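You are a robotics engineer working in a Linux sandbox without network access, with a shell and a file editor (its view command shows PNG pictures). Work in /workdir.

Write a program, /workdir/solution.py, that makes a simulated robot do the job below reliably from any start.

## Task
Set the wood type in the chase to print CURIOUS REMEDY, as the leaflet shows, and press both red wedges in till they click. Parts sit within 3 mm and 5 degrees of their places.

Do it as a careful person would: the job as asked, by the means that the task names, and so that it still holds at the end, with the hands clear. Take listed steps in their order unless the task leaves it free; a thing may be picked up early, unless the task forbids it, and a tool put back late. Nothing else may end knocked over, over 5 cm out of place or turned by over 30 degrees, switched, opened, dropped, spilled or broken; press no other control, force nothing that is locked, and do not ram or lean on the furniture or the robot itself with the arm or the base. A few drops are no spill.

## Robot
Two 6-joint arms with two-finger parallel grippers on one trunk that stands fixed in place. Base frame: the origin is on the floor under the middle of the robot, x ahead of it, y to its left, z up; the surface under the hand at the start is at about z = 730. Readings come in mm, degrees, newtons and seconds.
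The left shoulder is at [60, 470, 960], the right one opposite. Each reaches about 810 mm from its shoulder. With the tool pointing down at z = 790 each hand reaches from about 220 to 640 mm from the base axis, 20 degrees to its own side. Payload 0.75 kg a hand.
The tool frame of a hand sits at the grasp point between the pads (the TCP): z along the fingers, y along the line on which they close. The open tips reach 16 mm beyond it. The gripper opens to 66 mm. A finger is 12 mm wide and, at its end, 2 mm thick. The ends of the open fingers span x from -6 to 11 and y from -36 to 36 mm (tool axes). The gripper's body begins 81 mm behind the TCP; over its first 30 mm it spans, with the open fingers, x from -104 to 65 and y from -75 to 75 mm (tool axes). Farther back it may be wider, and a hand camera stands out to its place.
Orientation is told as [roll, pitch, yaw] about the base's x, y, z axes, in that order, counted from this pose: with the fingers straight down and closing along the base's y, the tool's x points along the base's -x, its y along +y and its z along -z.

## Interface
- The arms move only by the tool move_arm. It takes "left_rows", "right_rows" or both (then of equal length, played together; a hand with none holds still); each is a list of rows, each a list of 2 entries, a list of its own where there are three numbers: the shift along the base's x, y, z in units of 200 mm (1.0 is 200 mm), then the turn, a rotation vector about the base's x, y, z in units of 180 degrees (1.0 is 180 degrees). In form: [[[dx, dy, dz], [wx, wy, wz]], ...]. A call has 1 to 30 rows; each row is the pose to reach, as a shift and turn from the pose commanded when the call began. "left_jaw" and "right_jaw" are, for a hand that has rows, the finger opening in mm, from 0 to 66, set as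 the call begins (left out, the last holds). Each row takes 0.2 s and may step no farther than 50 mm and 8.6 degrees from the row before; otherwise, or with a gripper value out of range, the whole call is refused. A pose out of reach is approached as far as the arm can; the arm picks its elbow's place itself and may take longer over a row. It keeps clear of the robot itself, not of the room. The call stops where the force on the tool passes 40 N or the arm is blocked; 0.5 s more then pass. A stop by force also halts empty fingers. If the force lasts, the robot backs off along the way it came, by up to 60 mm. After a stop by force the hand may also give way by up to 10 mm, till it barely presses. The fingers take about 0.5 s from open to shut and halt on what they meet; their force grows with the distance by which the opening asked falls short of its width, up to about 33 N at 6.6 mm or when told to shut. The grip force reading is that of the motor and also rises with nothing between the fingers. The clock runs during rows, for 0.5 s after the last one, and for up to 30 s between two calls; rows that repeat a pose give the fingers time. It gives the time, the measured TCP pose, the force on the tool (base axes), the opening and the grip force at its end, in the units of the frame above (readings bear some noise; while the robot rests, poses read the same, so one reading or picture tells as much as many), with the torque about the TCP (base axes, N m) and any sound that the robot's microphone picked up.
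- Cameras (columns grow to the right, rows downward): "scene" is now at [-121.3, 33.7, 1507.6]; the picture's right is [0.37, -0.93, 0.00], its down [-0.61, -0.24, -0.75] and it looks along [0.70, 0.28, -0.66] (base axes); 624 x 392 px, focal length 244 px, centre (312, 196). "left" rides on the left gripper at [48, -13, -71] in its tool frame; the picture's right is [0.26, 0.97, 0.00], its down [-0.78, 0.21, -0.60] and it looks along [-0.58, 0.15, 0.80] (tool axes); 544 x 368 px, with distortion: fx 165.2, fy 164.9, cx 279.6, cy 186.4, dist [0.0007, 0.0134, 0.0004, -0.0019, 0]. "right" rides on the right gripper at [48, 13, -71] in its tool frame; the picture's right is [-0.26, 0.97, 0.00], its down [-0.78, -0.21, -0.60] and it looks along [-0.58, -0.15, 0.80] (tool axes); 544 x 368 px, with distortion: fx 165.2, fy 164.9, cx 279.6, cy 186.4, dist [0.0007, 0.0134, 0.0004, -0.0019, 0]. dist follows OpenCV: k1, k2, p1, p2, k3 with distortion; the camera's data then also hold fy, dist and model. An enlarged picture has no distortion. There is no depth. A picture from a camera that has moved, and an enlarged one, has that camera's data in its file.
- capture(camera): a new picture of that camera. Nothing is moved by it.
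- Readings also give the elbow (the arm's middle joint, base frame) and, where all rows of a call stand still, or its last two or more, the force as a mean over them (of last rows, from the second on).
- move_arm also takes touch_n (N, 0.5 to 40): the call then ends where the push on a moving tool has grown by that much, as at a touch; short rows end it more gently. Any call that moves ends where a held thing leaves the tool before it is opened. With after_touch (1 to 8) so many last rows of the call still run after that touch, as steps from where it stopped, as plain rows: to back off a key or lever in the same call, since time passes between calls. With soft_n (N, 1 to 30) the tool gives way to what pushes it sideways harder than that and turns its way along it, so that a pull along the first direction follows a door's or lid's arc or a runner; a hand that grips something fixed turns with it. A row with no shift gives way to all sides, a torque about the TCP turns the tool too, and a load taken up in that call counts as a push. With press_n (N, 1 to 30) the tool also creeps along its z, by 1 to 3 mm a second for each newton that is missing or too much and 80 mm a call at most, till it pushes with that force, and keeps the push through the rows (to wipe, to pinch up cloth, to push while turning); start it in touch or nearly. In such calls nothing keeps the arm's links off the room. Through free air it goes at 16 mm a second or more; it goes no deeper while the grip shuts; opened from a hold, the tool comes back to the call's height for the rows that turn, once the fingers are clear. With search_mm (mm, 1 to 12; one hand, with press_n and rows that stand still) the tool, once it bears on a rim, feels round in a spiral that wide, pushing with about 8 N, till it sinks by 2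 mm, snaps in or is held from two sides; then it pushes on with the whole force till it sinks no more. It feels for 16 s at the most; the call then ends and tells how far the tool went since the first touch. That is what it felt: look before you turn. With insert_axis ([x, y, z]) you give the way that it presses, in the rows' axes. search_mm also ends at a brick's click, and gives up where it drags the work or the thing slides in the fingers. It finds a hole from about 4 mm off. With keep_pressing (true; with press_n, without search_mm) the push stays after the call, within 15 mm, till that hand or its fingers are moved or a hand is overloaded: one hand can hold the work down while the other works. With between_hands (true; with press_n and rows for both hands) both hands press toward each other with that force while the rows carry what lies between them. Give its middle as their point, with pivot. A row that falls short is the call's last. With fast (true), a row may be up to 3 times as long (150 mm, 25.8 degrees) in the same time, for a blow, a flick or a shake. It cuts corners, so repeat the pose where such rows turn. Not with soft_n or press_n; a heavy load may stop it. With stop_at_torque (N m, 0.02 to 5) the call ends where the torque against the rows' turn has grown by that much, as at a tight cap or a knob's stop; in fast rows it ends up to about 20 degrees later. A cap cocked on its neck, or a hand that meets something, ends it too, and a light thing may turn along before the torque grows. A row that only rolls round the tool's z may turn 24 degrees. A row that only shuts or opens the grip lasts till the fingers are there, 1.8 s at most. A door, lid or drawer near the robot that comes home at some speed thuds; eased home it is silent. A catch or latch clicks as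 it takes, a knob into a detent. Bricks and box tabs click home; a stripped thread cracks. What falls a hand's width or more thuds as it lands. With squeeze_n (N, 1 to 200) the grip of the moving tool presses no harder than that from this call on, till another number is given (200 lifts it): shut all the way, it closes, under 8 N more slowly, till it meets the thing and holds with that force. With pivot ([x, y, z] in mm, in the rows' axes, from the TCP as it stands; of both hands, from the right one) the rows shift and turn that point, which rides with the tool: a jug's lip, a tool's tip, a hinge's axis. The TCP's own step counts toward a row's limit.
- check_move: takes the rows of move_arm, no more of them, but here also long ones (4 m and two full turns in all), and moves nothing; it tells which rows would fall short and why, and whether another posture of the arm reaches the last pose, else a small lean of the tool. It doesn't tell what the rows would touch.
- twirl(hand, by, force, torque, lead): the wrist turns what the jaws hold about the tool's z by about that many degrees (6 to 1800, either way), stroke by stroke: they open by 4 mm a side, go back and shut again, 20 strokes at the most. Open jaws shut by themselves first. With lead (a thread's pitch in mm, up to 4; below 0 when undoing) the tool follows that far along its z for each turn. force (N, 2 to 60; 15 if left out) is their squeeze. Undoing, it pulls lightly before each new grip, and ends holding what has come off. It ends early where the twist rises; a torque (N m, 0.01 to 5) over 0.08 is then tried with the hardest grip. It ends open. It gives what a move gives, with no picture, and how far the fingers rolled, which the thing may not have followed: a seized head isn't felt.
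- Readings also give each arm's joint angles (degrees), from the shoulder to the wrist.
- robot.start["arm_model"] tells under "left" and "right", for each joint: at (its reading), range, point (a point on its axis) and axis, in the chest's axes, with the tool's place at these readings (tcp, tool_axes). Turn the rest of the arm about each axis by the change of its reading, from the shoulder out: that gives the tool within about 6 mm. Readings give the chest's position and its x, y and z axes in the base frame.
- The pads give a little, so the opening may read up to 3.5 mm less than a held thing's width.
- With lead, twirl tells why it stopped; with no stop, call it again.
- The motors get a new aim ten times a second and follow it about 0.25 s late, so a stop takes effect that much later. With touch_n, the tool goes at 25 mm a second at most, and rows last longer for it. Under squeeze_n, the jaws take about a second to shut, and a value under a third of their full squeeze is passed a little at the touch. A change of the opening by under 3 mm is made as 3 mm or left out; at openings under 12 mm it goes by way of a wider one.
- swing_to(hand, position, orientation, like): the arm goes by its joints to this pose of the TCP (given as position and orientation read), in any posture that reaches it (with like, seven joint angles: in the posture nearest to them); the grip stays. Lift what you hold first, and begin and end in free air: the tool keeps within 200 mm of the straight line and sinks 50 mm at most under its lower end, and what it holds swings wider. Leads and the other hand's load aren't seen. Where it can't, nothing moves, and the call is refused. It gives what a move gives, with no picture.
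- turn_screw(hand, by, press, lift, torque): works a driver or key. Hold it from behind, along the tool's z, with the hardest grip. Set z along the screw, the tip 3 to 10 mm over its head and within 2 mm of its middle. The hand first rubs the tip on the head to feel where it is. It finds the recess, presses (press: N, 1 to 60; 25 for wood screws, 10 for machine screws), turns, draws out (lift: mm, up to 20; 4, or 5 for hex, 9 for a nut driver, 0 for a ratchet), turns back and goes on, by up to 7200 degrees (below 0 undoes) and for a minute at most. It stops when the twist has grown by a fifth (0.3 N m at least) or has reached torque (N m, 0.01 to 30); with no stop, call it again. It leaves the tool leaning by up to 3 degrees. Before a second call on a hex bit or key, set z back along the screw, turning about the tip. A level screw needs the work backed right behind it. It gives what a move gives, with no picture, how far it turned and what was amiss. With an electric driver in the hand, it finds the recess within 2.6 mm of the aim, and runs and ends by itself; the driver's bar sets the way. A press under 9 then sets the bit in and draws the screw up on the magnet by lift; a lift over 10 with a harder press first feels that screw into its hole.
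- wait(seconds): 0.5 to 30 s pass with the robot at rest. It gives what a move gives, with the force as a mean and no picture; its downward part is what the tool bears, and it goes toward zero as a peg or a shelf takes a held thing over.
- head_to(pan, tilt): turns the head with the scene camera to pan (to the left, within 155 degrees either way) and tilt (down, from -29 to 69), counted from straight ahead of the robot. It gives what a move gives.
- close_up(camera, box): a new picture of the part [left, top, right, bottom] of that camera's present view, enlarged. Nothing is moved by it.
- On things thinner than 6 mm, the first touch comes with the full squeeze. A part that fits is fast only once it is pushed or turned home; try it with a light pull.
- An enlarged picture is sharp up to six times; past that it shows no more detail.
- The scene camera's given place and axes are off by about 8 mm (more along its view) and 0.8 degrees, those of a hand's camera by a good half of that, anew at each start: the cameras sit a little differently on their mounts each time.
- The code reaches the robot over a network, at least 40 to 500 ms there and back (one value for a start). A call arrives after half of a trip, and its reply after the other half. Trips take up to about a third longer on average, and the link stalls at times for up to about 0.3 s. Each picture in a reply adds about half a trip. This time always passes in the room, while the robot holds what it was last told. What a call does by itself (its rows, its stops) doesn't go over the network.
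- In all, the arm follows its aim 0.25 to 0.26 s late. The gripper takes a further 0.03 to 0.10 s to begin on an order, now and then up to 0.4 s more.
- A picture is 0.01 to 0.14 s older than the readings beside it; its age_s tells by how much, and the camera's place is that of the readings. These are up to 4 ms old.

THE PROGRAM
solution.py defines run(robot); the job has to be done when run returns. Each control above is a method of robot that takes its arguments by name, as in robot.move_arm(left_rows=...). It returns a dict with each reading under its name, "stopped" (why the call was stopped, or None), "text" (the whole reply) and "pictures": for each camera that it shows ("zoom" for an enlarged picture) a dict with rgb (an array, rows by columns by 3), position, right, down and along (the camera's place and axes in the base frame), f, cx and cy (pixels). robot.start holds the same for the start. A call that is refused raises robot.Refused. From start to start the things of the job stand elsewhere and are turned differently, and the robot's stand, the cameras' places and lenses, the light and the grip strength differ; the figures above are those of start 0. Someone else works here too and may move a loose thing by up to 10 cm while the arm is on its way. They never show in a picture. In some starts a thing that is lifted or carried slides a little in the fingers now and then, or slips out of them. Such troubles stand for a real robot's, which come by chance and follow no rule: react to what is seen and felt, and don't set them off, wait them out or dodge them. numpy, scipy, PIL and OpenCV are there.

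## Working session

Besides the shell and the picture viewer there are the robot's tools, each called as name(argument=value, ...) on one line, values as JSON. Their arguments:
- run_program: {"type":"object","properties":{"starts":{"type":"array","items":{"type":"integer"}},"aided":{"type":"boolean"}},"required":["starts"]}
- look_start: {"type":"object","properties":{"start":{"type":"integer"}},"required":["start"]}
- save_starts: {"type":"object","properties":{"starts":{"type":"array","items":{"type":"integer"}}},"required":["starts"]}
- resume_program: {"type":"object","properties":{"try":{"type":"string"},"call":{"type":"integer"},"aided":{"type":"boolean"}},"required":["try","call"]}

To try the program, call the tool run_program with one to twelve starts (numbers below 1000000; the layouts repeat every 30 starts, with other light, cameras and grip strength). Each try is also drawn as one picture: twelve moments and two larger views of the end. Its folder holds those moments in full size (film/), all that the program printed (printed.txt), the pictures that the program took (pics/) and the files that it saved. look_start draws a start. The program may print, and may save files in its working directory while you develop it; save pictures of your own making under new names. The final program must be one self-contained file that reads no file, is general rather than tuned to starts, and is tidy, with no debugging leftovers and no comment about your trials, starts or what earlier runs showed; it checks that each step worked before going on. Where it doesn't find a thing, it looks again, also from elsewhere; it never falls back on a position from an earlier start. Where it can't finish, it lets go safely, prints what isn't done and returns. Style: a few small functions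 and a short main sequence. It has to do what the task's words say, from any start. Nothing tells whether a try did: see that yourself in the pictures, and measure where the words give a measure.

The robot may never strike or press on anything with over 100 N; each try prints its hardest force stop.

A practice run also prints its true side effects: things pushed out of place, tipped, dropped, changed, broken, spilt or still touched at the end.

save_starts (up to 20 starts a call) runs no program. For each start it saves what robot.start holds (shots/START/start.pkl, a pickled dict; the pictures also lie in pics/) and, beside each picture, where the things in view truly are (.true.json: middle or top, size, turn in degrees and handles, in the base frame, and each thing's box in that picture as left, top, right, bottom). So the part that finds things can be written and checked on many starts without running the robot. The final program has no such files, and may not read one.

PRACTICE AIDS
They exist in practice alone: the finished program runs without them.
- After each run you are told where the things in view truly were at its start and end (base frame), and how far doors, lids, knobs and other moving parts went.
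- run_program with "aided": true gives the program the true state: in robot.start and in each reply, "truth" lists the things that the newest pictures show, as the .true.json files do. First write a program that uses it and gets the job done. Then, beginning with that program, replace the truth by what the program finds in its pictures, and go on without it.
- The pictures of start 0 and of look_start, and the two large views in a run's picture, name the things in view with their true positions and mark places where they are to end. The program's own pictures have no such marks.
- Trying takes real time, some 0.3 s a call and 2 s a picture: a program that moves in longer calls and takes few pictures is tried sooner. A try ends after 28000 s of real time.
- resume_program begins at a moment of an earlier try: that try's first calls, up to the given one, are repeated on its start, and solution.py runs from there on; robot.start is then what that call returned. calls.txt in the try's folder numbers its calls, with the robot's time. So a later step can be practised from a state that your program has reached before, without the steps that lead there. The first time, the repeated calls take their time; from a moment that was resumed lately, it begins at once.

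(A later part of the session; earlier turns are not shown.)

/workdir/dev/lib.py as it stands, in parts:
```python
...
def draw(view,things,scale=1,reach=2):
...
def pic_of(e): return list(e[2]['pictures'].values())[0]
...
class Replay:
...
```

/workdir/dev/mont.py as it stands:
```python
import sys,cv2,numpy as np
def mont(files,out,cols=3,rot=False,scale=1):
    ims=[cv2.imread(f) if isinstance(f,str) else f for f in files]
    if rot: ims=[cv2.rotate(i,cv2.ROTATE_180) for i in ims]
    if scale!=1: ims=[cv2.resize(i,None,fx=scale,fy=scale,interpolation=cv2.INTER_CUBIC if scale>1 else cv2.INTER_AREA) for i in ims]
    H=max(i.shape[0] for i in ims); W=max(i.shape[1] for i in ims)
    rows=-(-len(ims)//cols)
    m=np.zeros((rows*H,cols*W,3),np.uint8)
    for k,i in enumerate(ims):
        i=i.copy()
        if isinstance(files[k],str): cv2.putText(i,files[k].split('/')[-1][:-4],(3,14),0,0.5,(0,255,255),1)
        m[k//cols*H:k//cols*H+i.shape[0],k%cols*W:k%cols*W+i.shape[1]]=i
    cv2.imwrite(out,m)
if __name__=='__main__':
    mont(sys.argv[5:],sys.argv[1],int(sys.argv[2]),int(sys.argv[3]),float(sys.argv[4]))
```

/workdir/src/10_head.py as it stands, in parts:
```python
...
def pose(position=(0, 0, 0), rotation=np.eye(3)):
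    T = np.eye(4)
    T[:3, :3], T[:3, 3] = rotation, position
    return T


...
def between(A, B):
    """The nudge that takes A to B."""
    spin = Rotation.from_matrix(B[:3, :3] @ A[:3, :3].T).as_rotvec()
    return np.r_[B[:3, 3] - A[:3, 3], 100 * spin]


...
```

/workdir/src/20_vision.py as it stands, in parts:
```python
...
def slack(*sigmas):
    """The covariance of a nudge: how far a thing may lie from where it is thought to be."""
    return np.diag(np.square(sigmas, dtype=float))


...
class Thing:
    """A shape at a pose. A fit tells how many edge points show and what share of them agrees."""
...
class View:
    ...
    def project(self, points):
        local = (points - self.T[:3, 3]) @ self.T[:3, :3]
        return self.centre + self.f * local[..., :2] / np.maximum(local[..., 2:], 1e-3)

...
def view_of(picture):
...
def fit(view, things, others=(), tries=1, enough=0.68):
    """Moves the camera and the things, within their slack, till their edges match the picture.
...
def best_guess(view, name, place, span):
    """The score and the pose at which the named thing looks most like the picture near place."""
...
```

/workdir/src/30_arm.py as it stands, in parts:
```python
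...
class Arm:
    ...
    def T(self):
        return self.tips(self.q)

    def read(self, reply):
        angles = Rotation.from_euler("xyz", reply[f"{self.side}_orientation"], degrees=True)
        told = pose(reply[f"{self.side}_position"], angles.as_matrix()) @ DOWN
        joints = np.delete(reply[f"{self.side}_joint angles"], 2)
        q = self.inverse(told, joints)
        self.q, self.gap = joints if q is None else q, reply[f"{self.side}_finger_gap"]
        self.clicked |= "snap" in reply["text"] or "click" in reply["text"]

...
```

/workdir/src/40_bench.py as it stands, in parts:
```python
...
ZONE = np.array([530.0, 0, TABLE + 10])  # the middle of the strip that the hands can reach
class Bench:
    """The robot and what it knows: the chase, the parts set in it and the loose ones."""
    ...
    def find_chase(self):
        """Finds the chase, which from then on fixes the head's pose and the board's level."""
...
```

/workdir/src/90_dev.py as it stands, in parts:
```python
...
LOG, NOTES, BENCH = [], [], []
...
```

```bash
cd /workdir && cat src/50_plan.py src/60_job.py src/90_dev.py
```

```text
# ---------------------------------------------------------------- choosing grips and routes

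DEPTH = 5.5  # how far the finger ends reach below a part's top
HOVER = 45.0  # how far parts are lifted
Leg = namedtuple("Leg", "cost thing arm grip width opening goal last")


class Grips:
    """Ways to hold a part: poses of the finger ends in its frame, with their widths and costs."""

    def __init__(self, name):
        size, rows, bar = SHAPES[name].size, {}, name == "bar"
        for yaw, along, lean, roll in itertools.product(
                (90, -90) if bar else (90, -90, 0, 180), (45, 95) if bar else (0,),
                range(-25, 46, 5), range(-15 if bar else -20, 16 if bar else 21, 5)):
            width = size[0] if abs(yaw) == 90 else size[1]
            opening = width + (16 if roll == 0 else 12)
            depth = DEPTH + width / 2 * np.tan(np.radians(abs(roll))) + max(0, abs(lean) - 25) / 8
            T = (shift(0, -along * np.sign(yaw), size[2] - depth - 3 * bar)
                 @ turn(z=yaw) @ turn(x=roll) @ turn(y=-lean) @ DOWN)
            shell = hand_shell(opening)
            T[2, 3] += max(0, 0.2 - apply(T, shell)[:, 2].min())
            plain = abs(yaw) == 90 and along < 50
            cost = (lean / 25) ** 2 + (roll / 8) ** 2 + (not plain) + 0.3 * (lean < 0)
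            if T[2, 3] < size[2] - 4:
                rows[yaw, along, lean, roll] = (T, width, opening, apply(T, shell), cost,
                                                plain and roll == 0 and -20 <= lean <= 30)
        keys = [key for key in rows if (*key[:3], 0) in rows]
        (self.poses, self.widths, self.openings, self.shells, self.costs,
         self.for_setting) = map(np.array, zip(*[rows[key] for key in keys]))
        # Once it is lifted, the pads square a part up: then it is held without the roll.
        self.squared = [keys.index((*key[:3], 0)) for key in keys]


@cache
def hand_shell(gap):
    """Points on the outside of the open fingers and on the underside of the hand."""
    ends = np.array([finger(gap, side).reshape(2, 4, 3) for side in (-1, 1)])
    fingers = [(1 - s) * ends[:, 0] + s * ends[:, 1] for s in (0, 0.15, 0.3, 0.5, 1)]
    return np.vstack([np.reshape(fingers, (-1, 3)), box((-22, 22), range(-75, 76, 30), (-94,)),
                      box((45, 62), (-25, 25), (-87,)), box((-109, -60), (-30, 30), (-100,))])


def bumps(points, height, level):
    """For each set of points, whether any is under the board or too close over a thing."""
    tops = height(points)
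    return (points[..., 2] < tops + 2 * (tops > level + 1)).any(-1)


def grip_costs(bench, grips, T, height=None):
    """For each arm and grip, how awkward it is with the part at T; infinite if it cannot be."""
    tools, costs = T @ grips.poses, []
    for arm in bench.arms:
        foot, _ = arm.frames(arm.errors)
        wrists = tools[:, :3, 3] - HAND * tools[:, :3, 2] - apply(foot, arm.points[1])
        bend = np.degrees(np.arccos(np.minimum(norm(wrists, axis=1) / SPAN, 1)))
        rise = bend + np.degrees(np.arcsin(wrists[:, 2] / norm(wrists, axis=1))) + arm.errors[7]
        spare = np.minimum(bend - 9, rise - 10.5)
        costs.append(np.where(spare > 0, np.maximum(0, 8 - spare) ** 2 / 16, np.inf))
    costs = np.array(costs)
    if height:
        usable = np.flatnonzero(np.isfinite(costs).any(0))
        costs[:, usable[bumps(apply(T, grips.shells[usable]), height, bench.level)]] = np.inf
    return costs


def free_spots(bench, thing, height):
    """Poses among the parts, on the bare board, at which this part can be put down."""
    outline = footprint(thing.shape, 8)
    for x, y, yaw in itertools.product(range(300, 700, 20), range(-400, 600, 25), range(0, 360, 45)):
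        if (bench.outline @ (x, y, 1)).max() < -5:
            T = shift(x, y, bench.level) @ turn(z=yaw)
            if height(apply(T, outline)).max() < bench.level + 1:
                yield T


def route(bench, thing, seat):
    """The next leg of a part's best way to its seat: cost, arm, grip, width, opening and goal."""
    grips, height = Grips(thing.name), relief_map(bench.besides(thing), bench.level, 4)
    seats = [seat, seat @ turn(z=180)] if thing.name in SYMMETRIC else [seat]
    start = grip_costs(bench, grips, thing.T, height) + grips.costs
    finish = [np.where(grips.for_setting, grip_costs(bench, grips, T), np.inf) for T in seats]
    goals, costs = seats, np.array(finish)
    if (start + costs).min() > 5:
        spots = list(free_spots(bench, thing, height))
        there = np.array([grip_costs(bench, grips, T, height) for T in spots])
        there = there.reshape(-1, *start.shape)
        for _ in range(2):
            rest = 3 + (there + grips.costs + costs.min(0)).min((1, 2))
            goals = seats + spots
            costs = np.r_[finish, there[..., grips.squared] + rest[:, None, None]]
    ways = np.array([between(thing.T, goal) for goal in goals])
    toil = norm(ways[:, :3], axis=1) / 300 + abs(ways[:, 5]) * (thing.shape.size[1] / 1500) ** 2
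    total = start + costs + toil[:, None, None]
    for index in np.argsort(total, axis=None)[:300]:
        g, a, k = np.unravel_index(index, total.shape)
        ends = [shift(z=z) @ T for z in (0, HOVER)
                for T in (thing.T @ grips.poses[k], goals[g] @ grips.poses[grips.squared[k]])]
        if total[g, a, k] < np.inf and all(bench.arms[a].solve(T) is not None for T in ends):
            return Leg(total[g, a, k], thing, bench.arms[a], grips.poses[k], grips.widths[k],
                       grips.openings[k], goals[g], g < len(seats))
    return None


def spots_at_hand(bench, arm):
    """The free spots at which the arm can put down the part that it holds, the nearest first."""
    here, height = arm.T @ inv(arm.grip), relief_map(bench.besides(arm.held), bench.level, 4)
    spots = sorted(free_spots(bench, arm.held, height), key=lambda T: norm(between(here, T)))
    for T in spots:
        hand = apply(shift(z=3) @ T @ arm.grip, hand_shell(round(arm.gap) + 13))
        if not bumps(hand, height, bench.level) and all(
                arm.solve(shift(z=z) @ T @ arm.grip) is not None for z in (-1, HOVER)):
            yield T


# ---------------------------------------------------------------- handling the parts

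SEATED = (3, 6, 3.5)  # how far a part's corners may seem to lie from its seat


def note(*words):
    pass


def approach(bench, leg):
    """Takes the open hand over the part and looks. Tells whether it is right above it."""
    arm, thing = leg.arm, leg.thing
    for other in bench.arms:
        if other is not arm:
            bench.park(other)
    arm.move(Stop(shift(z=HOVER) @ thing.T @ leg.grip, 35), jaw=leg.opening)
    bench.look(arm)
    note("find", thing.name, int(thing.shown), thing.agrees)
    if thing.agrees < 0.45:
        raise Mishap(f"the {thing.name} is not where it was")
    return norm(between(arm.T, shift(z=HOVER) @ thing.T @ leg.grip)[:3]) < 7


def pick(leg):
    """Grips the part and lifts it."""
    arm, thing = leg.arm, leg.thing
    grasp = thing.T @ leg.grip
    arm.move(Stop(shift(z=14) @ grasp, 12), Stop(grasp, 4))
    note("down", between(grasp, arm.T))
    if between(grasp, arm.T)[2] > 5:
        raise Mishap(f"the fingers did not get down beside the {thing.name}")
    arm.settle(grasp, (3, 3, 1.5))
    grip = inv(thing.T) @ arm.T
    across = np.round(grip[:3, 1])
    spin = 100 * np.cross(grip[:3, 1], across)
    arm.held, arm.grip = thing, nudge(grip, np.r_[-across * (across @ grip[:3, 3]), spin])
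    arm.move(Stop(shift(z=HOVER) @ arm.T, 10), jaw=0, pause=4)
    note("lifted", arm.gap, between(leg.grip, arm.grip))
    if not -5 < arm.gap - leg.width < 6:
        raise Mishap(f"the fingers do not hold the {thing.name}")


def carry(arm, *stops):
    """Takes the held part through the stops."""
    arm.move(*[stop._replace(T=stop.T @ arm.grip) for stop in stops])
    if arm.gap < 8:
        raise Mishap(f"the {arm.held.name} has slipped out of the fingers")


def check_grip(bench, arm):
    """Measures how the held part sits between the fingers."""
    view, thing = bench.look(arm), arm.held
    thing.T = arm.T @ inv(arm.grip)
    if not bench.measure(arm, view, thing, arm.play()) and thing.name != "bar":
        raise Mishap(f"the {thing.name} sits askew in the fingers")
    note("grip", between(arm.grip, inv(thing.T) @ arm.T), thing.agrees)
    arm.grip = inv(thing.T) @ arm.T


def let_go(arm):
    arm.held.T, arm.held = arm.T @ inv(arm.grip), None
    arm.move(Stop(shift(z=10) @ arm.T, 4), Stop(shift(z=HOVER) @ arm.T, 14),
             jaw=arm.gap + 13, pause=3)


def lower(arm, goal):
    """Lowers the held part till it stands at the goal, and lets go."""
    thing = arm.held
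    carry(arm, Stop(shift(z=10) @ goal, 12), Stop(shift(z=-1) @ goal, 3, (0, 0, -1.5)))
    note("put", between(goal, arm.T @ inv(arm.grip)))
    let_go(arm)
    thing.T, thing.slack = pose((*thing.T[:2, 3], goal[2, 3]), goal[:3, :3]), VAGUE


def put_down(bench, leg):
    """Puts the held part on the board, for the other hand or for another grip."""
    carry(leg.arm, Stop(shift(z=HOVER) @ leg.goal))
    bench.look(leg.arm)
    lower(leg.arm, leg.goal)
    bench.look(leg.arm)
    note("stands", between(leg.goal, leg.thing.T), leg.thing.agrees)
    leg.thing.slack = ROUGH


def way_in(leg, seat, side):
    """Stops that rest a part on the rim, one edge low, and slide it till it drops into its seat."""
    flip = inv(seat) @ leg.goal

    def stop(x, y, z, pace, force=(0, 0, 0), tilt=0, yaw=0):
        T = seat @ shift(side * x, y, z) @ turn(y=-side * tilt) @ turn(z=yaw) @ flip
        return Stop(T, pace, seat[:3, :3] @ np.multiply(force, (side, 1, 1)))

    if leg.thing.name == "bar":
        end = np.sign(leg.grip[1, 3] * flip[1, 1])
        return [stop(4.5, -3.2 * end, 39, 25, tilt=8), stop(4.5, -3.2 * end, 18, 6, tilt=8),
                stop(4.5, -3.2 * end, 8, 3, (0, 0, -3), 8),
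                stop(4.5, end, 7.5, 1.5, (0, 3 * end, -3), 8),
                stop(-1, 0, 7, 1.2, (-3, 1.5 * end, -3), 8), stop(0, 0, -1, 2, (0, 0, -4))]
    room = 1.5 if leg.thing.name == "wedge" else 6
    return [stop(5, room, 39, 25, tilt=3), stop(5, room, 28, 8, tilt=3),
            stop(5, room, 8, 4, (0, 0, -1), 3), stop(-1.5, room, 6, 1.5, (-2, 0, -2), 3),
            stop(0, room, -1, 2.5, (0, 0, -3)), stop(0, -1, -1, 2, (0, -2, -1))]


def press_wedge(leg):
    """Presses the held wedge down, harder and harder, till it clicks."""
    for force in (10, 16, 23, 30):
        if not leg.arm.clicked:
            carry(leg.arm, Stop(leg.goal, 3, (0, 0, -force)))
            note("press", force, between(leg.goal, leg.arm.T @ inv(leg.arm.grip)), leg.arm.clicked)
    return leg.arm.clicked


def insert(bench, leg, seat, side):
    """Sets the held part in the chase, lets go once it is down, and looks whether it sits."""
    arm, thing = leg.arm, leg.thing
    hover, near, *inward = way_in(leg, seat, side)
    for _ in range(4):
        carry(arm, hover)
        check_grip(bench, arm)
        arm.clicked = False
        carry(arm, near)
        if thing.name in ("bar", "wedge"):
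            arm.settle(near.T @ arm.grip, (2, 1, 3))
        note("near", between(leg.goal, arm.T @ inv(arm.grip)))
        carry(arm, *inward[:-1])
        note("sunk", between(leg.goal, arm.T @ inv(arm.grip)))
        carry(arm, inward[-1])
        note("home", between(leg.goal, arm.T @ inv(arm.grip)))
        above = between(leg.goal, arm.T @ inv(arm.grip))[2]
        if (above < 6 and press_wedge(leg)) if thing.name == "wedge" else above < 3:
            break
        arm.move(Stop(shift(z=25) @ arm.T, 6))
    else:
        raise Mishap(f"the {thing.name} does not go down into the chase")
    let_go(arm)
    thing.T, thing.slack = leg.goal, KNOWN
    seen = bench.measure(arm, bench.look(arm), thing, slack(1.5, 2, 2, 3, 3, 3))
    note("left", between(leg.goal, thing.T), thing.agrees, seen)
    if not (seen and thing.is_at(seat, SEATED)):
        raise Mishap(f"the {thing.name} does not sit in its place")
    thing.T, thing.slack = leg.goal, KNOWN
    bench.loose.remove(thing)
    bench.set.append(thing)


def free_hands(bench, origin):
    """Puts a part that is still held back where it came from, and opens fingers that are shut."""
    for arm in bench.arms:
        if arm.held and arm.gap > 8:
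            carry(arm, Stop(shift(z=HOVER) @ origin))
            lower(arm, origin)
        arm.held = None
        bench.park(arm)


def seats():
    """Each part in the leaflet's order, with its seat in the chase and the side of its row."""
    yield "bar", shift(z=FLOOR), 1
    for side, names in ROWS.items():
        edge = -INNER_Y
        for name in names:
            width = SORTS[name][0]
            yield name, shift(side * ROW_X, edge + width / 2, FLOOR), side
            edge += width
    for side in ROWS:
        yield "wedge", shift(side * ROW_X, INNER_Y - 8.5, FLOOR), side


def set_part(bench, name, seat, side):
    """Brings a part of that name to its seat, and starts afresh after each mishap."""
    trouble = "it could not be gripped"
    for _ in range(14):
        legs = [route(bench, thing, seat) for thing in bench.loose if thing.name == name]
        leg = min(filter(None, legs), key=lambda leg: leg.cost, default=None)
        origin = None
        try:
            if leg is None:
                raise Mishap(f"no {name} was found within reach")
            note("LEG", name, leg.arm.side, leg.cost, leg.thing.T[:3, 3], "->", leg.goal[:3, 3], (leg.thing.T @ leg.grip)[:3, 2])
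            if approach(bench, leg):
                origin = leg.thing.T
                pick(leg)
                if leg.last:
                    return insert(bench, leg, seat, side)
                put_down(bench, leg)
        except Mishap as mishap:
            note("MISHAP", mishap)
            free_hands(bench, origin)
            bench.survey()
            note("missing", bench.missing())
            if leg is None and str(trouble) == str(mishap):
                break
            trouble = mishap
    raise Mishap(f"the {name} is not set: {trouble}")


def run(robot):
    bench = Bench(robot)
    try:
        for arm in bench.arms:
            bench.park(arm)
            arm.find_fingers()
        bench.find_chase()
        bench.survey()
        note("missing", bench.missing())
        for arm in reversed(bench.arms):
            bench.calibrate(arm)
            note("calibrated", arm.errors)
        for name, seat, side in seats():
            set_part(bench, name, bench.chase.T @ seat, side)
        print("Both rows are set and both wedges have clicked.")
    except (Mishap, robot.Refused) as mishap:
        note("END", mishap)
        print(f"Not finished, because {mishap}. Not in the chase:",
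              *[thing.name for thing in bench.loose], *bench.missing())
    for arm in bench.arms:
        bench.park(arm)
    bench.survey()
    bench.head_view(bench.chase.middle)


# ================================================================ development only
import pickle, time, traceback, sys
np.set_printoptions(precision=1, suppress=True, linewidth=200)
LOG, NOTES, BENCH = [], [], []
class Logged:
    def __init__(s, robot): s.robot = robot; s.start = robot.start; s.Refused = robot.Refused; LOG.append(('start', {}, robot.start))
    def __getattr__(s, name):
        def f(**kw):
            r = getattr(s.robot, name)(**kw); LOG.append((name, kw, r)); return r
        return f
def note(*words):
    NOTES.append('%4d ' % (len(LOG) - 1) + ' '.join('%.2f' % w if isinstance(w, float) else str(w) for w in words))
_look, _init, _run = Bench.look, Bench.__init__, run
STATES = []
def _snap(b, tag):
    STATES.append((len(LOG) - 1, tag, [(t.name, t.T, t.shown, t.agrees, t in b.set) for t in b.things if t], [(a.q, a.errors, a.mount, a.gap, a.T) for a in b.arms]))
def look(self, arm, *a, **k):
    try: return _look(self, arm, *a, **k)
    finally: _snap(self, arm.side)
SENDS = []
_send = Arm.send
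def send(self, aims, jaw=None):
    q0, a0 = self.q, self.aim
    try: return _send(self, aims, jaw)
    finally: SENDS.append((len(LOG) - 1, self.side, sys._getframe(1).f_code.co_name, q0, a0, np.array(aims), self.q, 0, self.T, self.held and self.held.name, sys._getframe(1).f_locals.get('force')))
Arm.send = send
def init(self, robot): _init(self, robot); BENCH.append(self)
Bench.look, Bench.__init__ = look, init
def run(robot):
    t0 = time.process_time()
    try: _run(Logged(robot))
    except Exception:
        NOTES.append(traceback.format_exc()); print('CRASH', traceback.format_exc()[-300:])
    _snap(BENCH[0], 'end')
    NOTES.append('cpu %.0f' % (time.process_time() - t0))
    open('notes.txt', 'w').write('\n'.join(NOTES) + '\n')
    pickle.dump((LOG, STATES), open('log.pkl', 'wb')); pickle.dump(SENDS, open('sends.pkl', 'wb'))
```

```bash
cd /workdir && cat dev/lib.py && cat dev/stats.py && cat dev/show.py && ls; ls tries 2>/dev/null | tail -30; ls /tmp/*.py
```

```text
import sys,glob,pickle,time
sys.path.insert(0,'/workdir/dev')
for _f in sorted(glob.glob('/workdir/src/[0-8]*.py')): exec(compile(open(_f).read(),_f,'exec'))
from mont import mont
np.set_printoptions(precision=2,suppress=True,linewidth=170)
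def draw(view,things,scale=1,reach=2):
    owner,own,px,n,a,b=visible_edges(view,things)
    im=view.image.clip(0,255).astype('u1')[:,:,::-1].copy(); im[view.hidden>0]//=2; im[view.hidden>0,0]+=50
    im=cv2.resize(im,None,fx=scale,fy=scale,interpolation=cv2.INTER_CUBIC)
    if len(px)==0: return im
    pl,sc=find_edges(view,px,n,a,b,reach); k=np.arange(len(px)),(sc/(1+pl**2)).argmax(1); off,ok=pl[k],sc[k]>0
    for u,o,e in zip(px,ok,abs(off)):
        cv2.circle(im,tuple(np.round(((u+.5)*scale-.5)*16).astype(int)),10,(0,255,0) if o and e<.7 else (0,255,255) if o else (0,0,255),-1,cv2.LINE_AA,4)
    return im
def pic_of(e): return list(e[2]['pictures'].values())[0]
def yaw_of(T): return np.degrees(np.arctan2(T[1,0],T[0,0]))
class Replay:
    class Refused(Exception): pass
    def __init__(s,run):
        s.LOG,s.STATES=pickle.load(open(run+'/log.pkl','rb')); s.start=s.LOG[0][2]; s.i=0
    def __getattr__(s,name):
        def f(**kw):
            s.i+=1
            if s.i>=len(s.LOG) or s.LOG[s.i][0]!=name: raise EOFError((s.i,name))
            return s.LOG[s.i][2]
        return f
def last_run(): return sorted(glob.glob('/workdir/runs/*'))[-1]
def load(run):
    LOG,STATES=pickle.load(open(run+'/log.pkl','rb')); return LOG,{s[0]:s for s in STATES if s[1]!='end'}
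def state_view(LOG,S,i):
    v=view_of(pic_of(LOG[i])); _,side,things,arms=S[i]; q,err,mount,gap,T=arms[side=='right']; v.T=T@mount; v.tips=T; v.gap=gap
    for s,body in itertools.product((-1,1),(False,True)): v.cover(v.hidden,apply(T,finger(gap,s,body)),3)
    return v,[Thing(n,T) for n,T,*_ in things]
def crop(im,u,h):
    u=np.array(u).astype(int).clip(h,np.array(im.shape[1::-1])-h); return im[u[1]-h:u[1]+h,u[0]-h:u[0]+h]
def bench_at(run,i):
    rb=Replay(run); b=Bench(rb); st=[s for s in rb.STATES if s[0]<=i]; _,_,things,arms=st[-1]
    b.chase=Thing('chase',things[0][1],FIXED); b.set=[Thing(n,T) for n,T,_,_,s in things[1:] if s]; b.loose=[Thing(n,T) for n,T,_,_,s in things[1:] if not s]
    for a,x in zip(b.arms,arms): a.q,a.errors,a.mount,a.gap=x[:4]
    c=np.vstack([apply(T,SHAPES[n].corners) for n,T,*_ in st[0][2]]); b.outline=ConvexHull(c[:,:2]).equations
    return rb,b
class FakeHead:
    """Serves head close-ups from a mosaic of the logged ones that follow call i."""
    def __init__(s,LOG,i):
        s.full=[pic_of(e) for e in LOG if e[0]=='capture'][0]; s.n=0
        s.big=cv2.resize(s.full['rgb'],None,fx=5,fy=5,interpolation=cv2.INTER_CUBIC)
        while not(LOG[i][0]=='close_up' and LOG[i][1]['camera']=='scene'): i+=1
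        while i<len(LOG) and LOG[i][0]=='close_up':
            p=pic_of(LOG[i]); k=5*s.full['f']/p['f']
            M=np.array([[k,0,5*s.full['cx']-.5-k*(p['cx']-.5)],[0,k,5*s.full['cy']-.5-k*(p['cy']-.5)]])
            cv2.warpAffine(p['rgb'],M,s.big.shape[1::-1],s.big,cv2.INTER_CUBIC,cv2.BORDER_TRANSPARENT); i+=1
    def close_up(s,camera,box):
        s.n+=1; l,t,r,b=[5*x for x in box]; p=dict(s.full); p.pop('dist',None)
        p.update(rgb=s.big[t:b,l:r].copy(),f=5*p['f'],cx=5*p['cx']-l,cy=5*p['cy']-t); return {'pictures':{'zoom':p}}
def with_head(b,rb,i):
    chase=b.chase; rb.i=[k for k,e in enumerate(rb.LOG) if e[0]=='head_to'][0]-1; b.robot=rb; b.find_chase()
    b.robot=FakeHead(rb.LOG,i or rb.i+1)
    for a in b.arms: a.parked=True
import re,glob,sys,numpy as np
np.set_printoptions(precision=1,suppress=True,linewidth=170)
D={}
for f in sorted(glob.glob('runs/%s_*/notes.txt'%sys.argv[1])):
    name=None; s=f.split('/')[1]
    for l in open(f).read().splitlines():
        w=l.split()
        if len(w)<3: continue
        if w[1]=='LEG': name=w[2]; kind=name if name in('bar','wedge') else 'block'
        if w[1] in('grip','near','sunk','home','left','put','stands','down','press'):
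            v=np.array(re.search(r'\[(.*?)\]',l).group(1).split(),float)
            k=w[1]+(' '+w[2]+w[-1] if w[1]=='press' else '')
            D.setdefault((kind,k),[]).append(abs(v) if k in('near','sunk') else v)
            if k=='grip' and (abs(v[:3]).max()>3 or abs(v[3:]).max()>4) or k=='home' and v[2]>2.5 or k=='stands' and (abs(v[:2]).max()>5 or float(w[-1])<.6) or k=='put' and v[2]>5: print(s,name,l)
if len(sys.argv)>2:
  for k in sorted(D): v=np.array(D[k]); print(k,len(v),v.mean(0),v.std(0))
exec(open('/workdir/dev/lib.py').read())
# usage: show.py run idx...   overlays of the fitted state on hand pictures
run=sys.argv[1] if '/' in sys.argv[1] else last_run()
LOG,STATES=pickle.load(open(run+'/log.pkl','rb')); ims=[]
S={s[0]:s for s in STATES if s[1]!='end'}
for a in sys.argv[2:]:
    raw=a.endswith('r'); i=int(a.rstrip('r')); v=view_of(pic_of(LOG[i]))
    if i in S and not raw:
        _,side,things,arms=S[i]; q,err,mount,gap,T=arms[side=='right']; v.T=T@mount
        for s,body in itertools.product((-1,1),(False,True)): v.cover(v.hidden,apply(T,finger(gap,s,body)),3)
        im=draw(v,[Thing(n,T) for n,T,*_ in things]); print(i,[(n,int(sh),round(float(ag),2)) for n,T,sh,ag,_ in things if sh>15],err)
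    else: im=v.image.astype('u1')[:,:,::-1].copy()
    cv2.putText(im,a,(3,14),0,.5,(0,255,255),1); ims.append(im)
mont(ims,'/tmp/m.png',min(len(ims),3 if len(ims)>4 else 2))
build.sh
dev
pics
runs
shots
solution.py
src
start0
/tmp/t.py
/tmp/t1.py
/tmp/t2.py
/tmp/t3.py
/tmp/t4.py
/tmp/t5.py
/tmp/t6.py
/tmp/t7.py
/tmp/t8.py
```

```bash
cd /workdir && ls runs | tr '\n' ' '; echo; cat /tmp/t8.py; echo ------; cat /tmp/t7.py; echo -----; cat dev/ident.py | head -40
```

```text
002_start1 004_start0 005_start0 006_start0 007_start0 008_start0 008_start1 008_start2 009_start0 010_start0 011_start0 011_start1 012_start0 013_start0 014_start0 015_start0 016_start0 017_start0 018_start0 019_start0 020_start3 020_start4 020_start5 020_start6 021_start10 021_start11 021_start12 021_start13 021_start14 021_start7 021_start8 021_start9 022_start12 022_start15 022_start16 022_start17 022_start18 022_start19 022_start20 022_start21 022_start7 022_start8 
exec(open('/workdir/dev/lib.py').read())
rb=Replay('runs/022_start21'); b=Bench(rb); with_head(b,rb,0); v=view_of(pic_of(rb.LOG[11])); v.T=b.head.T
print(b.chase.T[:3,3],yaw_of(b.chase.T),between(view_of(pic_of(rb.LOG[11])).T,v.T))
a=draw(v,[b.chase],2); u=(2*v.project(b.chase.middle)).astype(int); a=a[u[1]-170:u[1]+170,u[0]-400:u[0]+400]
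cv2.imwrite('/tmp/m.png',np.vstack([a,cv2.resize(v.image[...,::-1],None,fx=2,fy=2,interpolation=cv2.INTER_CUBIC)[u[1]-170:u[1]+170,u[0]-400:u[0]+400]]))
------
exec(open('/workdir/dev/lib.py').read())
for s in (12,14):
    rb=Replay('runs/021_start%d'%s); b=Bench(rb); with_head(b,rb,0)
    t0=time.time(); b.survey(); print(s,b.missing(),b.robot.n,time.time()-t0,[(t.name,*t.T[:2,3].round().astype(int).tolist()) for t in b.loose if t.name in 'CD'])
    if s==12: with_head(b,rb,21); t0=time.time(); b.survey(); print(b.missing(),b.robot.n,time.time()-t0,b.loose[-1].T[:3,3])
todo=list(seats())
for s in (11,13,14):
    rb,b=bench_at('runs/021_start%d'%s,162 if s==11 else 184)
    for name,seat,side in (todo[11],todo[-1]):
        t=min([t for t in b.loose if t.name==name],key=lambda t:t.T[1,3])
        for k in range(3):
            t0=time.time(); leg=route(b,t,b.chase.T@seat)
            print(s,name,leg.arm.side,'%.1f'%leg.cost,t.T[:2,3],leg.goal[:2,3],round(yaw_of(leg.goal)),'y',leg.grip[:3,1],'z',leg.grip[:3,2],'%.0fs'%(time.time()-t0))
            t.T=leg.goal
            if leg.last: break
-----
exec(open('/workdir/dev/lib.py').read())
import os
NM={'spacing bar':'bar','star type block':'star','cog type block':'cog'}
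def tname(n): return NM.get(n) or n.split()[1].upper()
runs=['runs/020_start%d'%s for s in (3,4,5,6)]+['runs/021_start%d'%s for s in range(7,15)]
runs=runs[int(sys.argv[1])::2]
for run in runs:
    rb=Replay(run); b=Bench(rb); rb.i=[i for i,e in enumerate(rb.LOG) if e[0]=='head_to'][0]-1; b.find_chase()
    views=[b.head_view(ZONE) for _ in range(5)]
    off=b.chase.T@inv(shift(495.5,189.5,741))
    truth=[(tname(t['name']),apply(off,t['centre']),t['yaw']+90+yaw_of(off)) for t in rb.start['truth'] if 'block' in t['name'] or 'bar' in t['name']]+[('wedge',apply(off,(612,495,751)),0),('wedge',apply(off,(652,-115,751)),0)]
    t0=time.time(); out=[]
    for n,c,yaw in truth:
        v=min(views,key=lambda v:norm(v.project(c)-(312,196)))
        place=np.r_[c[:2]+(3,-2),b.level]
        C=list(candidates(v,{'bar'} if n=='bar' else set(SHAPES)-{'bar','chase'},place,40 if n=='bar' else 15,[b.chase]))
        good=lambda t: t.name==n and norm((t.middle-c)[:2])<7 and abs((yaw_of(t.T)-yaw+(90 if n in SYMMETRIC else 180))%(180 if n in SYMMETRIC else 360)-(90 if n in SYMMETRIC else 180))<10
        g=max([s for s,t in C if good(t)],default=0); w=max([(s,t.name) for s,t in C if not good(t)],default=(0,''))
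        out.append((g-w[0],n,g,w))
    out.sort(); print(run,b.chase.agrees.round(2),'%.0fs'%(time.time()-t0),'min good %.2f'%min(o[2] for o in out),['%s %.2f vs %s %.2f'%(n,g,w[1],w[0]) for m,n,g,w in out[:3]],flush=True)
```

```bash
cd /workdir && cat > /tmp/t9.py <<'EOF'
exec(open('/workdir/dev/lib.py').read())
runs=sorted(glob.glob('runs/02[012]_*'))[int(sys.argv[1])::2]
for run in runs:
    rb=Replay(run); b=Bench(rb); rb.i=[i for i,e in enumerate(rb.LOG) if e[0]=='head_to'][0]-1; i=rb.i
    t0=time.time(); b.find_chase(); t1=time.time()-t0
    v=view_of(pic_of(rb.LOG[i+3])); 
    c=b.chase.T[:3,3]; d=norm(b.head.T[:3,3]-c); d0=norm(v.T[:3,3]-(495.5,189.5,741))
    # scan of scale by likeness
    rough=best_guess(view_of(pic_of(rb.LOG[i+2])),'chase',ZONE,450)[2][:3,3]
    s=v.T[:3,3]-rough; s/=norm(s); out=[]
    for k in (-30,-20,-10,0,10,20,30):
        g=best_guess(v,'chase',rough+k*s,15); out.append((round(g[0],2),round(norm(v.T[:3,3]-g[2][:3,3])-d0)))
    print(run,'%.2f'%b.chase.agrees,'dist %.1f'%(d-d0),c,'%.1fs'%t1,out,flush=True)
EOF
(python3 /tmp/t9.py 0 > /tmp/o0 & python3 /tmp/t9.py 1 > /tmp/o1; wait); cat /tmp/o0 /tmp/o1
```

```text
runs/020_start3 0.87 dist 2.7 [506.4  183.27 740.89] 6.4s [(0.89, 37), (0.89, 27), (0.9, 16), (0.9, 6), (0.89, -4), (0.87, -14), (0.87, -24)]
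runs/020_start5 0.83 dist 1.3 [497.97 197.71 740.95] 8.4s [(0.86, 36), (0.85, 26), (0.86, 16), (0.86, 3), (0.86, -7), (0.86, -17), (0.85, -27)]
runs/021_start10 0.87 dist 1.3 [479.77 196.15 738.91] 5.9s [(0.88, 21), (0.88, 11), (0.89, 1), (0.9, -9), (0.88, -19), (0.86, -30), (0.86, -40)]
runs/021_start12 0.82 dist -3.7 [499.78 189.58 741.75] 9.6s [(0.87, 34), (0.87, 24), (0.88, 14), (0.88, 4), (0.87, -6), (0.87, -17), (0.86, -27)]
runs/021_start14 0.84 dist -3.5 [475.54 188.39 740.35] 9.1s [(0.86, 15), (0.86, 5), (0.86, -5), (0.86, -15), (0.85, -25), (0.83, -35), (0.82, -48)]
runs/021_start8 0.82 dist 10.2 [508.08 204.36 739.28] 8.6s [(0.87, 44), (0.88, 33), (0.89, 23), (0.89, 13), (0.88, 2), (0.88, -8), (0.87, -18)]
runs/022_start12 0.83 dist -3.6 [499.75 189.55 741.73] 9.5s [(0.86, 34), (0.87, 24), (0.88, 14), (0.88, 4), (0.87, -6), (0.87, -17), (0.86, -27)]
runs/022_start16 0.90 dist -11.6 [496.59 200.53 742.24] 5.8s [(0.86, 37), (0.87, 27), (0.87, 16), (0.89, 6), (0.89, -4), (0.88, -14), (0.88, -24)]
runs/022_start18 0.84 dist 2.4 [505.32 177.25 740.12] 10.1s [(0.87, 36), (0.88, 26), (0.87, 16), (0.88, 5), (0.88, -5), (0.87, -15), (0.85, -25)]
runs/022_start20 0.82 dist -6.3 [492.58 182.42 740.63] 9.3s [(0.87, 29), (0.88, 19), (0.89, 8), (0.89, -2), (0.88, -12), (0.87, -22), (0.87, -32)]
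runs/022_start7 0.89 dist -6.0 [504.06 200.72 742.38] 5.4s [(0.85, 41), (0.86, 30), (0.88, 20), (0.87, 10), (0.88, 0), (0.88, -10), (0.87, -20)]
runs/020_start4 0.84 dist 7.5 [501.48 176.94 739.29] 9.6s [(0.88, 32), (0.88, 22), (0.87, 12), (0.87, 1), (0.86, -9), (0.84, -21), (0.83, -31)]
runs/020_start6 0.83 dist -0.4 [515.32 181.15 740.97] 8.7s [(0.85, 45), (0.86, 35), (0.88, 25), (0.88, 15), (0.88, 4), (0.88, -6), (0.88, -16)]
runs/021_start11 0.84 dist 11.5 [503.41 177.98 738.14] 9.0s [(0.88, 34), (0.89, 24), (0.89, 14), (0.88, 3), (0.88, -7), (0.87, -17), (0.84, -27)]
runs/021_start13 0.84 dist -11.9 [510.66 184.24 742.78] 9.5s [(0.82, 43), (0.85, 33), (0.86, 23), (0.86, 13), (0.87, 3), (0.88, -7), (0.87, -17)]
runs/021_start7 0.88 dist -6.3 [504.11 200.79 742.5 ] 6.1s [(0.86, 41), (0.86, 30), (0.88, 20), (0.87, 10), (0.88, 0), (0.88, -10), (0.87, -20)]
runs/021_start9 0.83 dist -19.8 [481.39 185.8  742.03] 9.1s [(0.86, 23), (0.86, 13), (0.86, 3), (0.87, -7), (0.85, -17), (0.85, -28), (0.85, -38)]
runs/022_start15 0.90 dist 10.4 [489.65 200.26 739.76] 5.8s [(0.86, 26), (0.86, 16), (0.85, 5), (0.87, -5), (0.85, -15), (0.83, -25), (0.82, -35)]
runs/022_start17 0.83 dist -8.8 [499.04 191.35 742.56] 8.7s [(0.87, 35), (0.88, 24), (0.88, 14), (0.88, 4), (0.88, -6), (0.88, -16), (0.86, -26)]
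runs/022_start19 0.84 dist 4.8 [501.8  195.28 739.49] 9.3s [(0.88, 38), (0.88, 28), (0.89, 17), (0.9, 7), (0.89, -3), (0.87, -14), (0.87, -24)]
runs/022_start21 0.73 dist -11.1 [487.59 188.35 743.36] 8.8s [(0.86, 24), (0.85, 14), (0.86, 3), (0.85, -7), (0.84, -17), (0.83, -27), (0.82, -37)]
runs/022_start8 0.82 dist 10.6 [508.   204.33 739.13] 8.2s [(0.87, 44), (0.88, 33), (0.89, 23), (0.89, 13), (0.88, 2), (0.88, -8), (0.87, -18)]
```

```bash
cd /workdir && cat > /tmp/t9.py <<'EOF'
exec(open('/workdir/dev/lib.py').read())
runs=['runs/022_start21','runs/021_start9','runs/021_start8','runs/022_start20','runs/020_start5','runs/021_start13','runs/021_start11','runs/022_start12'][int(sys.argv[1])::2]
for run in runs:
    rb=Replay(run); b=Bench(rb); i=[i for i,e in enumerate(rb.LOG) if e[0]=='head_to'][0]-1
    v=view_of(pic_of(rb.LOG[i+3])); T0=v.T
    d0=norm(v.T[:3,3]-(495.5,189.5,741))
    rough=best_guess(view_of(pic_of(rb.LOG[i+2])),'chase',ZONE,450)[2][:3,3]
    g=best_guess(v,'chase',rough,15)[2]
    s=T0[:3,3]-g[:3,3]; s/=norm(s); out=[]; t0=time.time()
    for k in range(-30,31,10):
        v.T=pose(k*s)@T0; v.slack=slack(1.5,1.5,1.5,.01,.01,.01)
        ch=Thing('chase',g,slack(1,1,.01,1.4,1.4,2))
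        sh=fit(v,[ch],(),3,.85)
        out.append('%.2f/%d'%(sh,norm(v.T[:3,3]-ch.T[:3,3])-d0))
    print(run,'%.1fs'%(time.time()-t0),out,flush=True)
EOF
(python3 /tmp/t9.py 0 > /tmp/o0 & python3 /tmp/t9.py 1 > /tmp/o1; wait); cat /tmp/o0 /tmp/o1
```

```text
runs/022_start21 2.2s ['0.56/-31', '0.61/-23', '0.69/-15', '0.75/-8', '0.81/4', '0.80/9', '0.82/21']
runs/021_start8 2.0s ['0.67/-14', '0.72/-3', '0.82/5', '0.82/11', '0.78/20', '0.72/31', '0.68/41']
runs/020_start5 2.0s ['0.64/-23', '0.71/-12', '0.84/-3', '0.82/2', '0.82/12', '0.87/22', '0.77/32']
runs/021_start11 1.9s ['0.56/-26', '0.62/-14', '0.70/-7', '0.83/6', '0.84/12', '0.63/20', '0.75/31']
runs/021_start9 2.0s ['0.69/-38', '0.84/-24', '0.82/-18', '0.77/-9', '0.73/0', '0.64/10', '0.59/20']
runs/022_start20 2.5s ['0.61/-28', '0.75/-14', '0.85/-8', '0.80/-4', '0.66/2', '0.77/15', '0.65/25']
runs/021_start13 2.2s ['0.84/-14', '0.81/-9', '0.85/1', '0.74/11', '0.65/21', '0.58/30', '0.48/40']
runs/022_start12 2.1s ['0.58/-24', '0.74/-10', '0.84/-4', '0.80/0', '0.61/8', '0.67/22', '0.61/32']
```

```bash
cd /workdir && cat > /tmp/t8.py <<'EOF'
exec(open('/workdir/dev/lib.py').read())
ims=[]
for run,ks in (('runs/022_start21',(0,20)),('runs/020_start5',(-10,20))):
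    rb=Replay(run); b=Bench(rb); i=[i for i,e in enumerate(rb.LOG) if e[0]=='head_to'][0]-1
    v=view_of(pic_of(rb.LOG[i+3])); T0=v.T
    rough=best_guess(view_of(pic_of(rb.LOG[i+2])),'chase',ZONE,450)[2][:3,3]
    g=best_guess(v,'chase',rough,15)[2]
    s=T0[:3,3]-g[:3,3]; s/=norm(s)
    for k in ks:
        v.T=pose(k*s)@T0; v.slack=slack(1.5,1.5,1.5,.01,.01,.01)
        ch=Thing('chase',g,slack(1,1,.01,1.4,1.4,2))
        sh=fit(v,[ch],(),3,.85); print(sh,between(g,ch.T))
        a=draw(v,[ch],2); u=(2*v.project(ch.middle)).astype(int); ims.append(a[u[1]-170:u[1]+170,u[0]-400:u[0]+400])
mont(ims,'/tmp/m.png',2)
EOF
python3 /tmp/t8.py
```

```text
0.747599451303155 [-0.42 -0.25  0.    1.37  2.37  1.46]
0.7988748241912799 [-0.71  0.3   0.    0.71  0.22  0.91]
0.8352553542009885 [ 0.9  -0.14 -0.    0.52  1.3   3.67]
0.8659420289855072 [ 0.15  0.43  0.   -0.16 -1.69  3.15]
```

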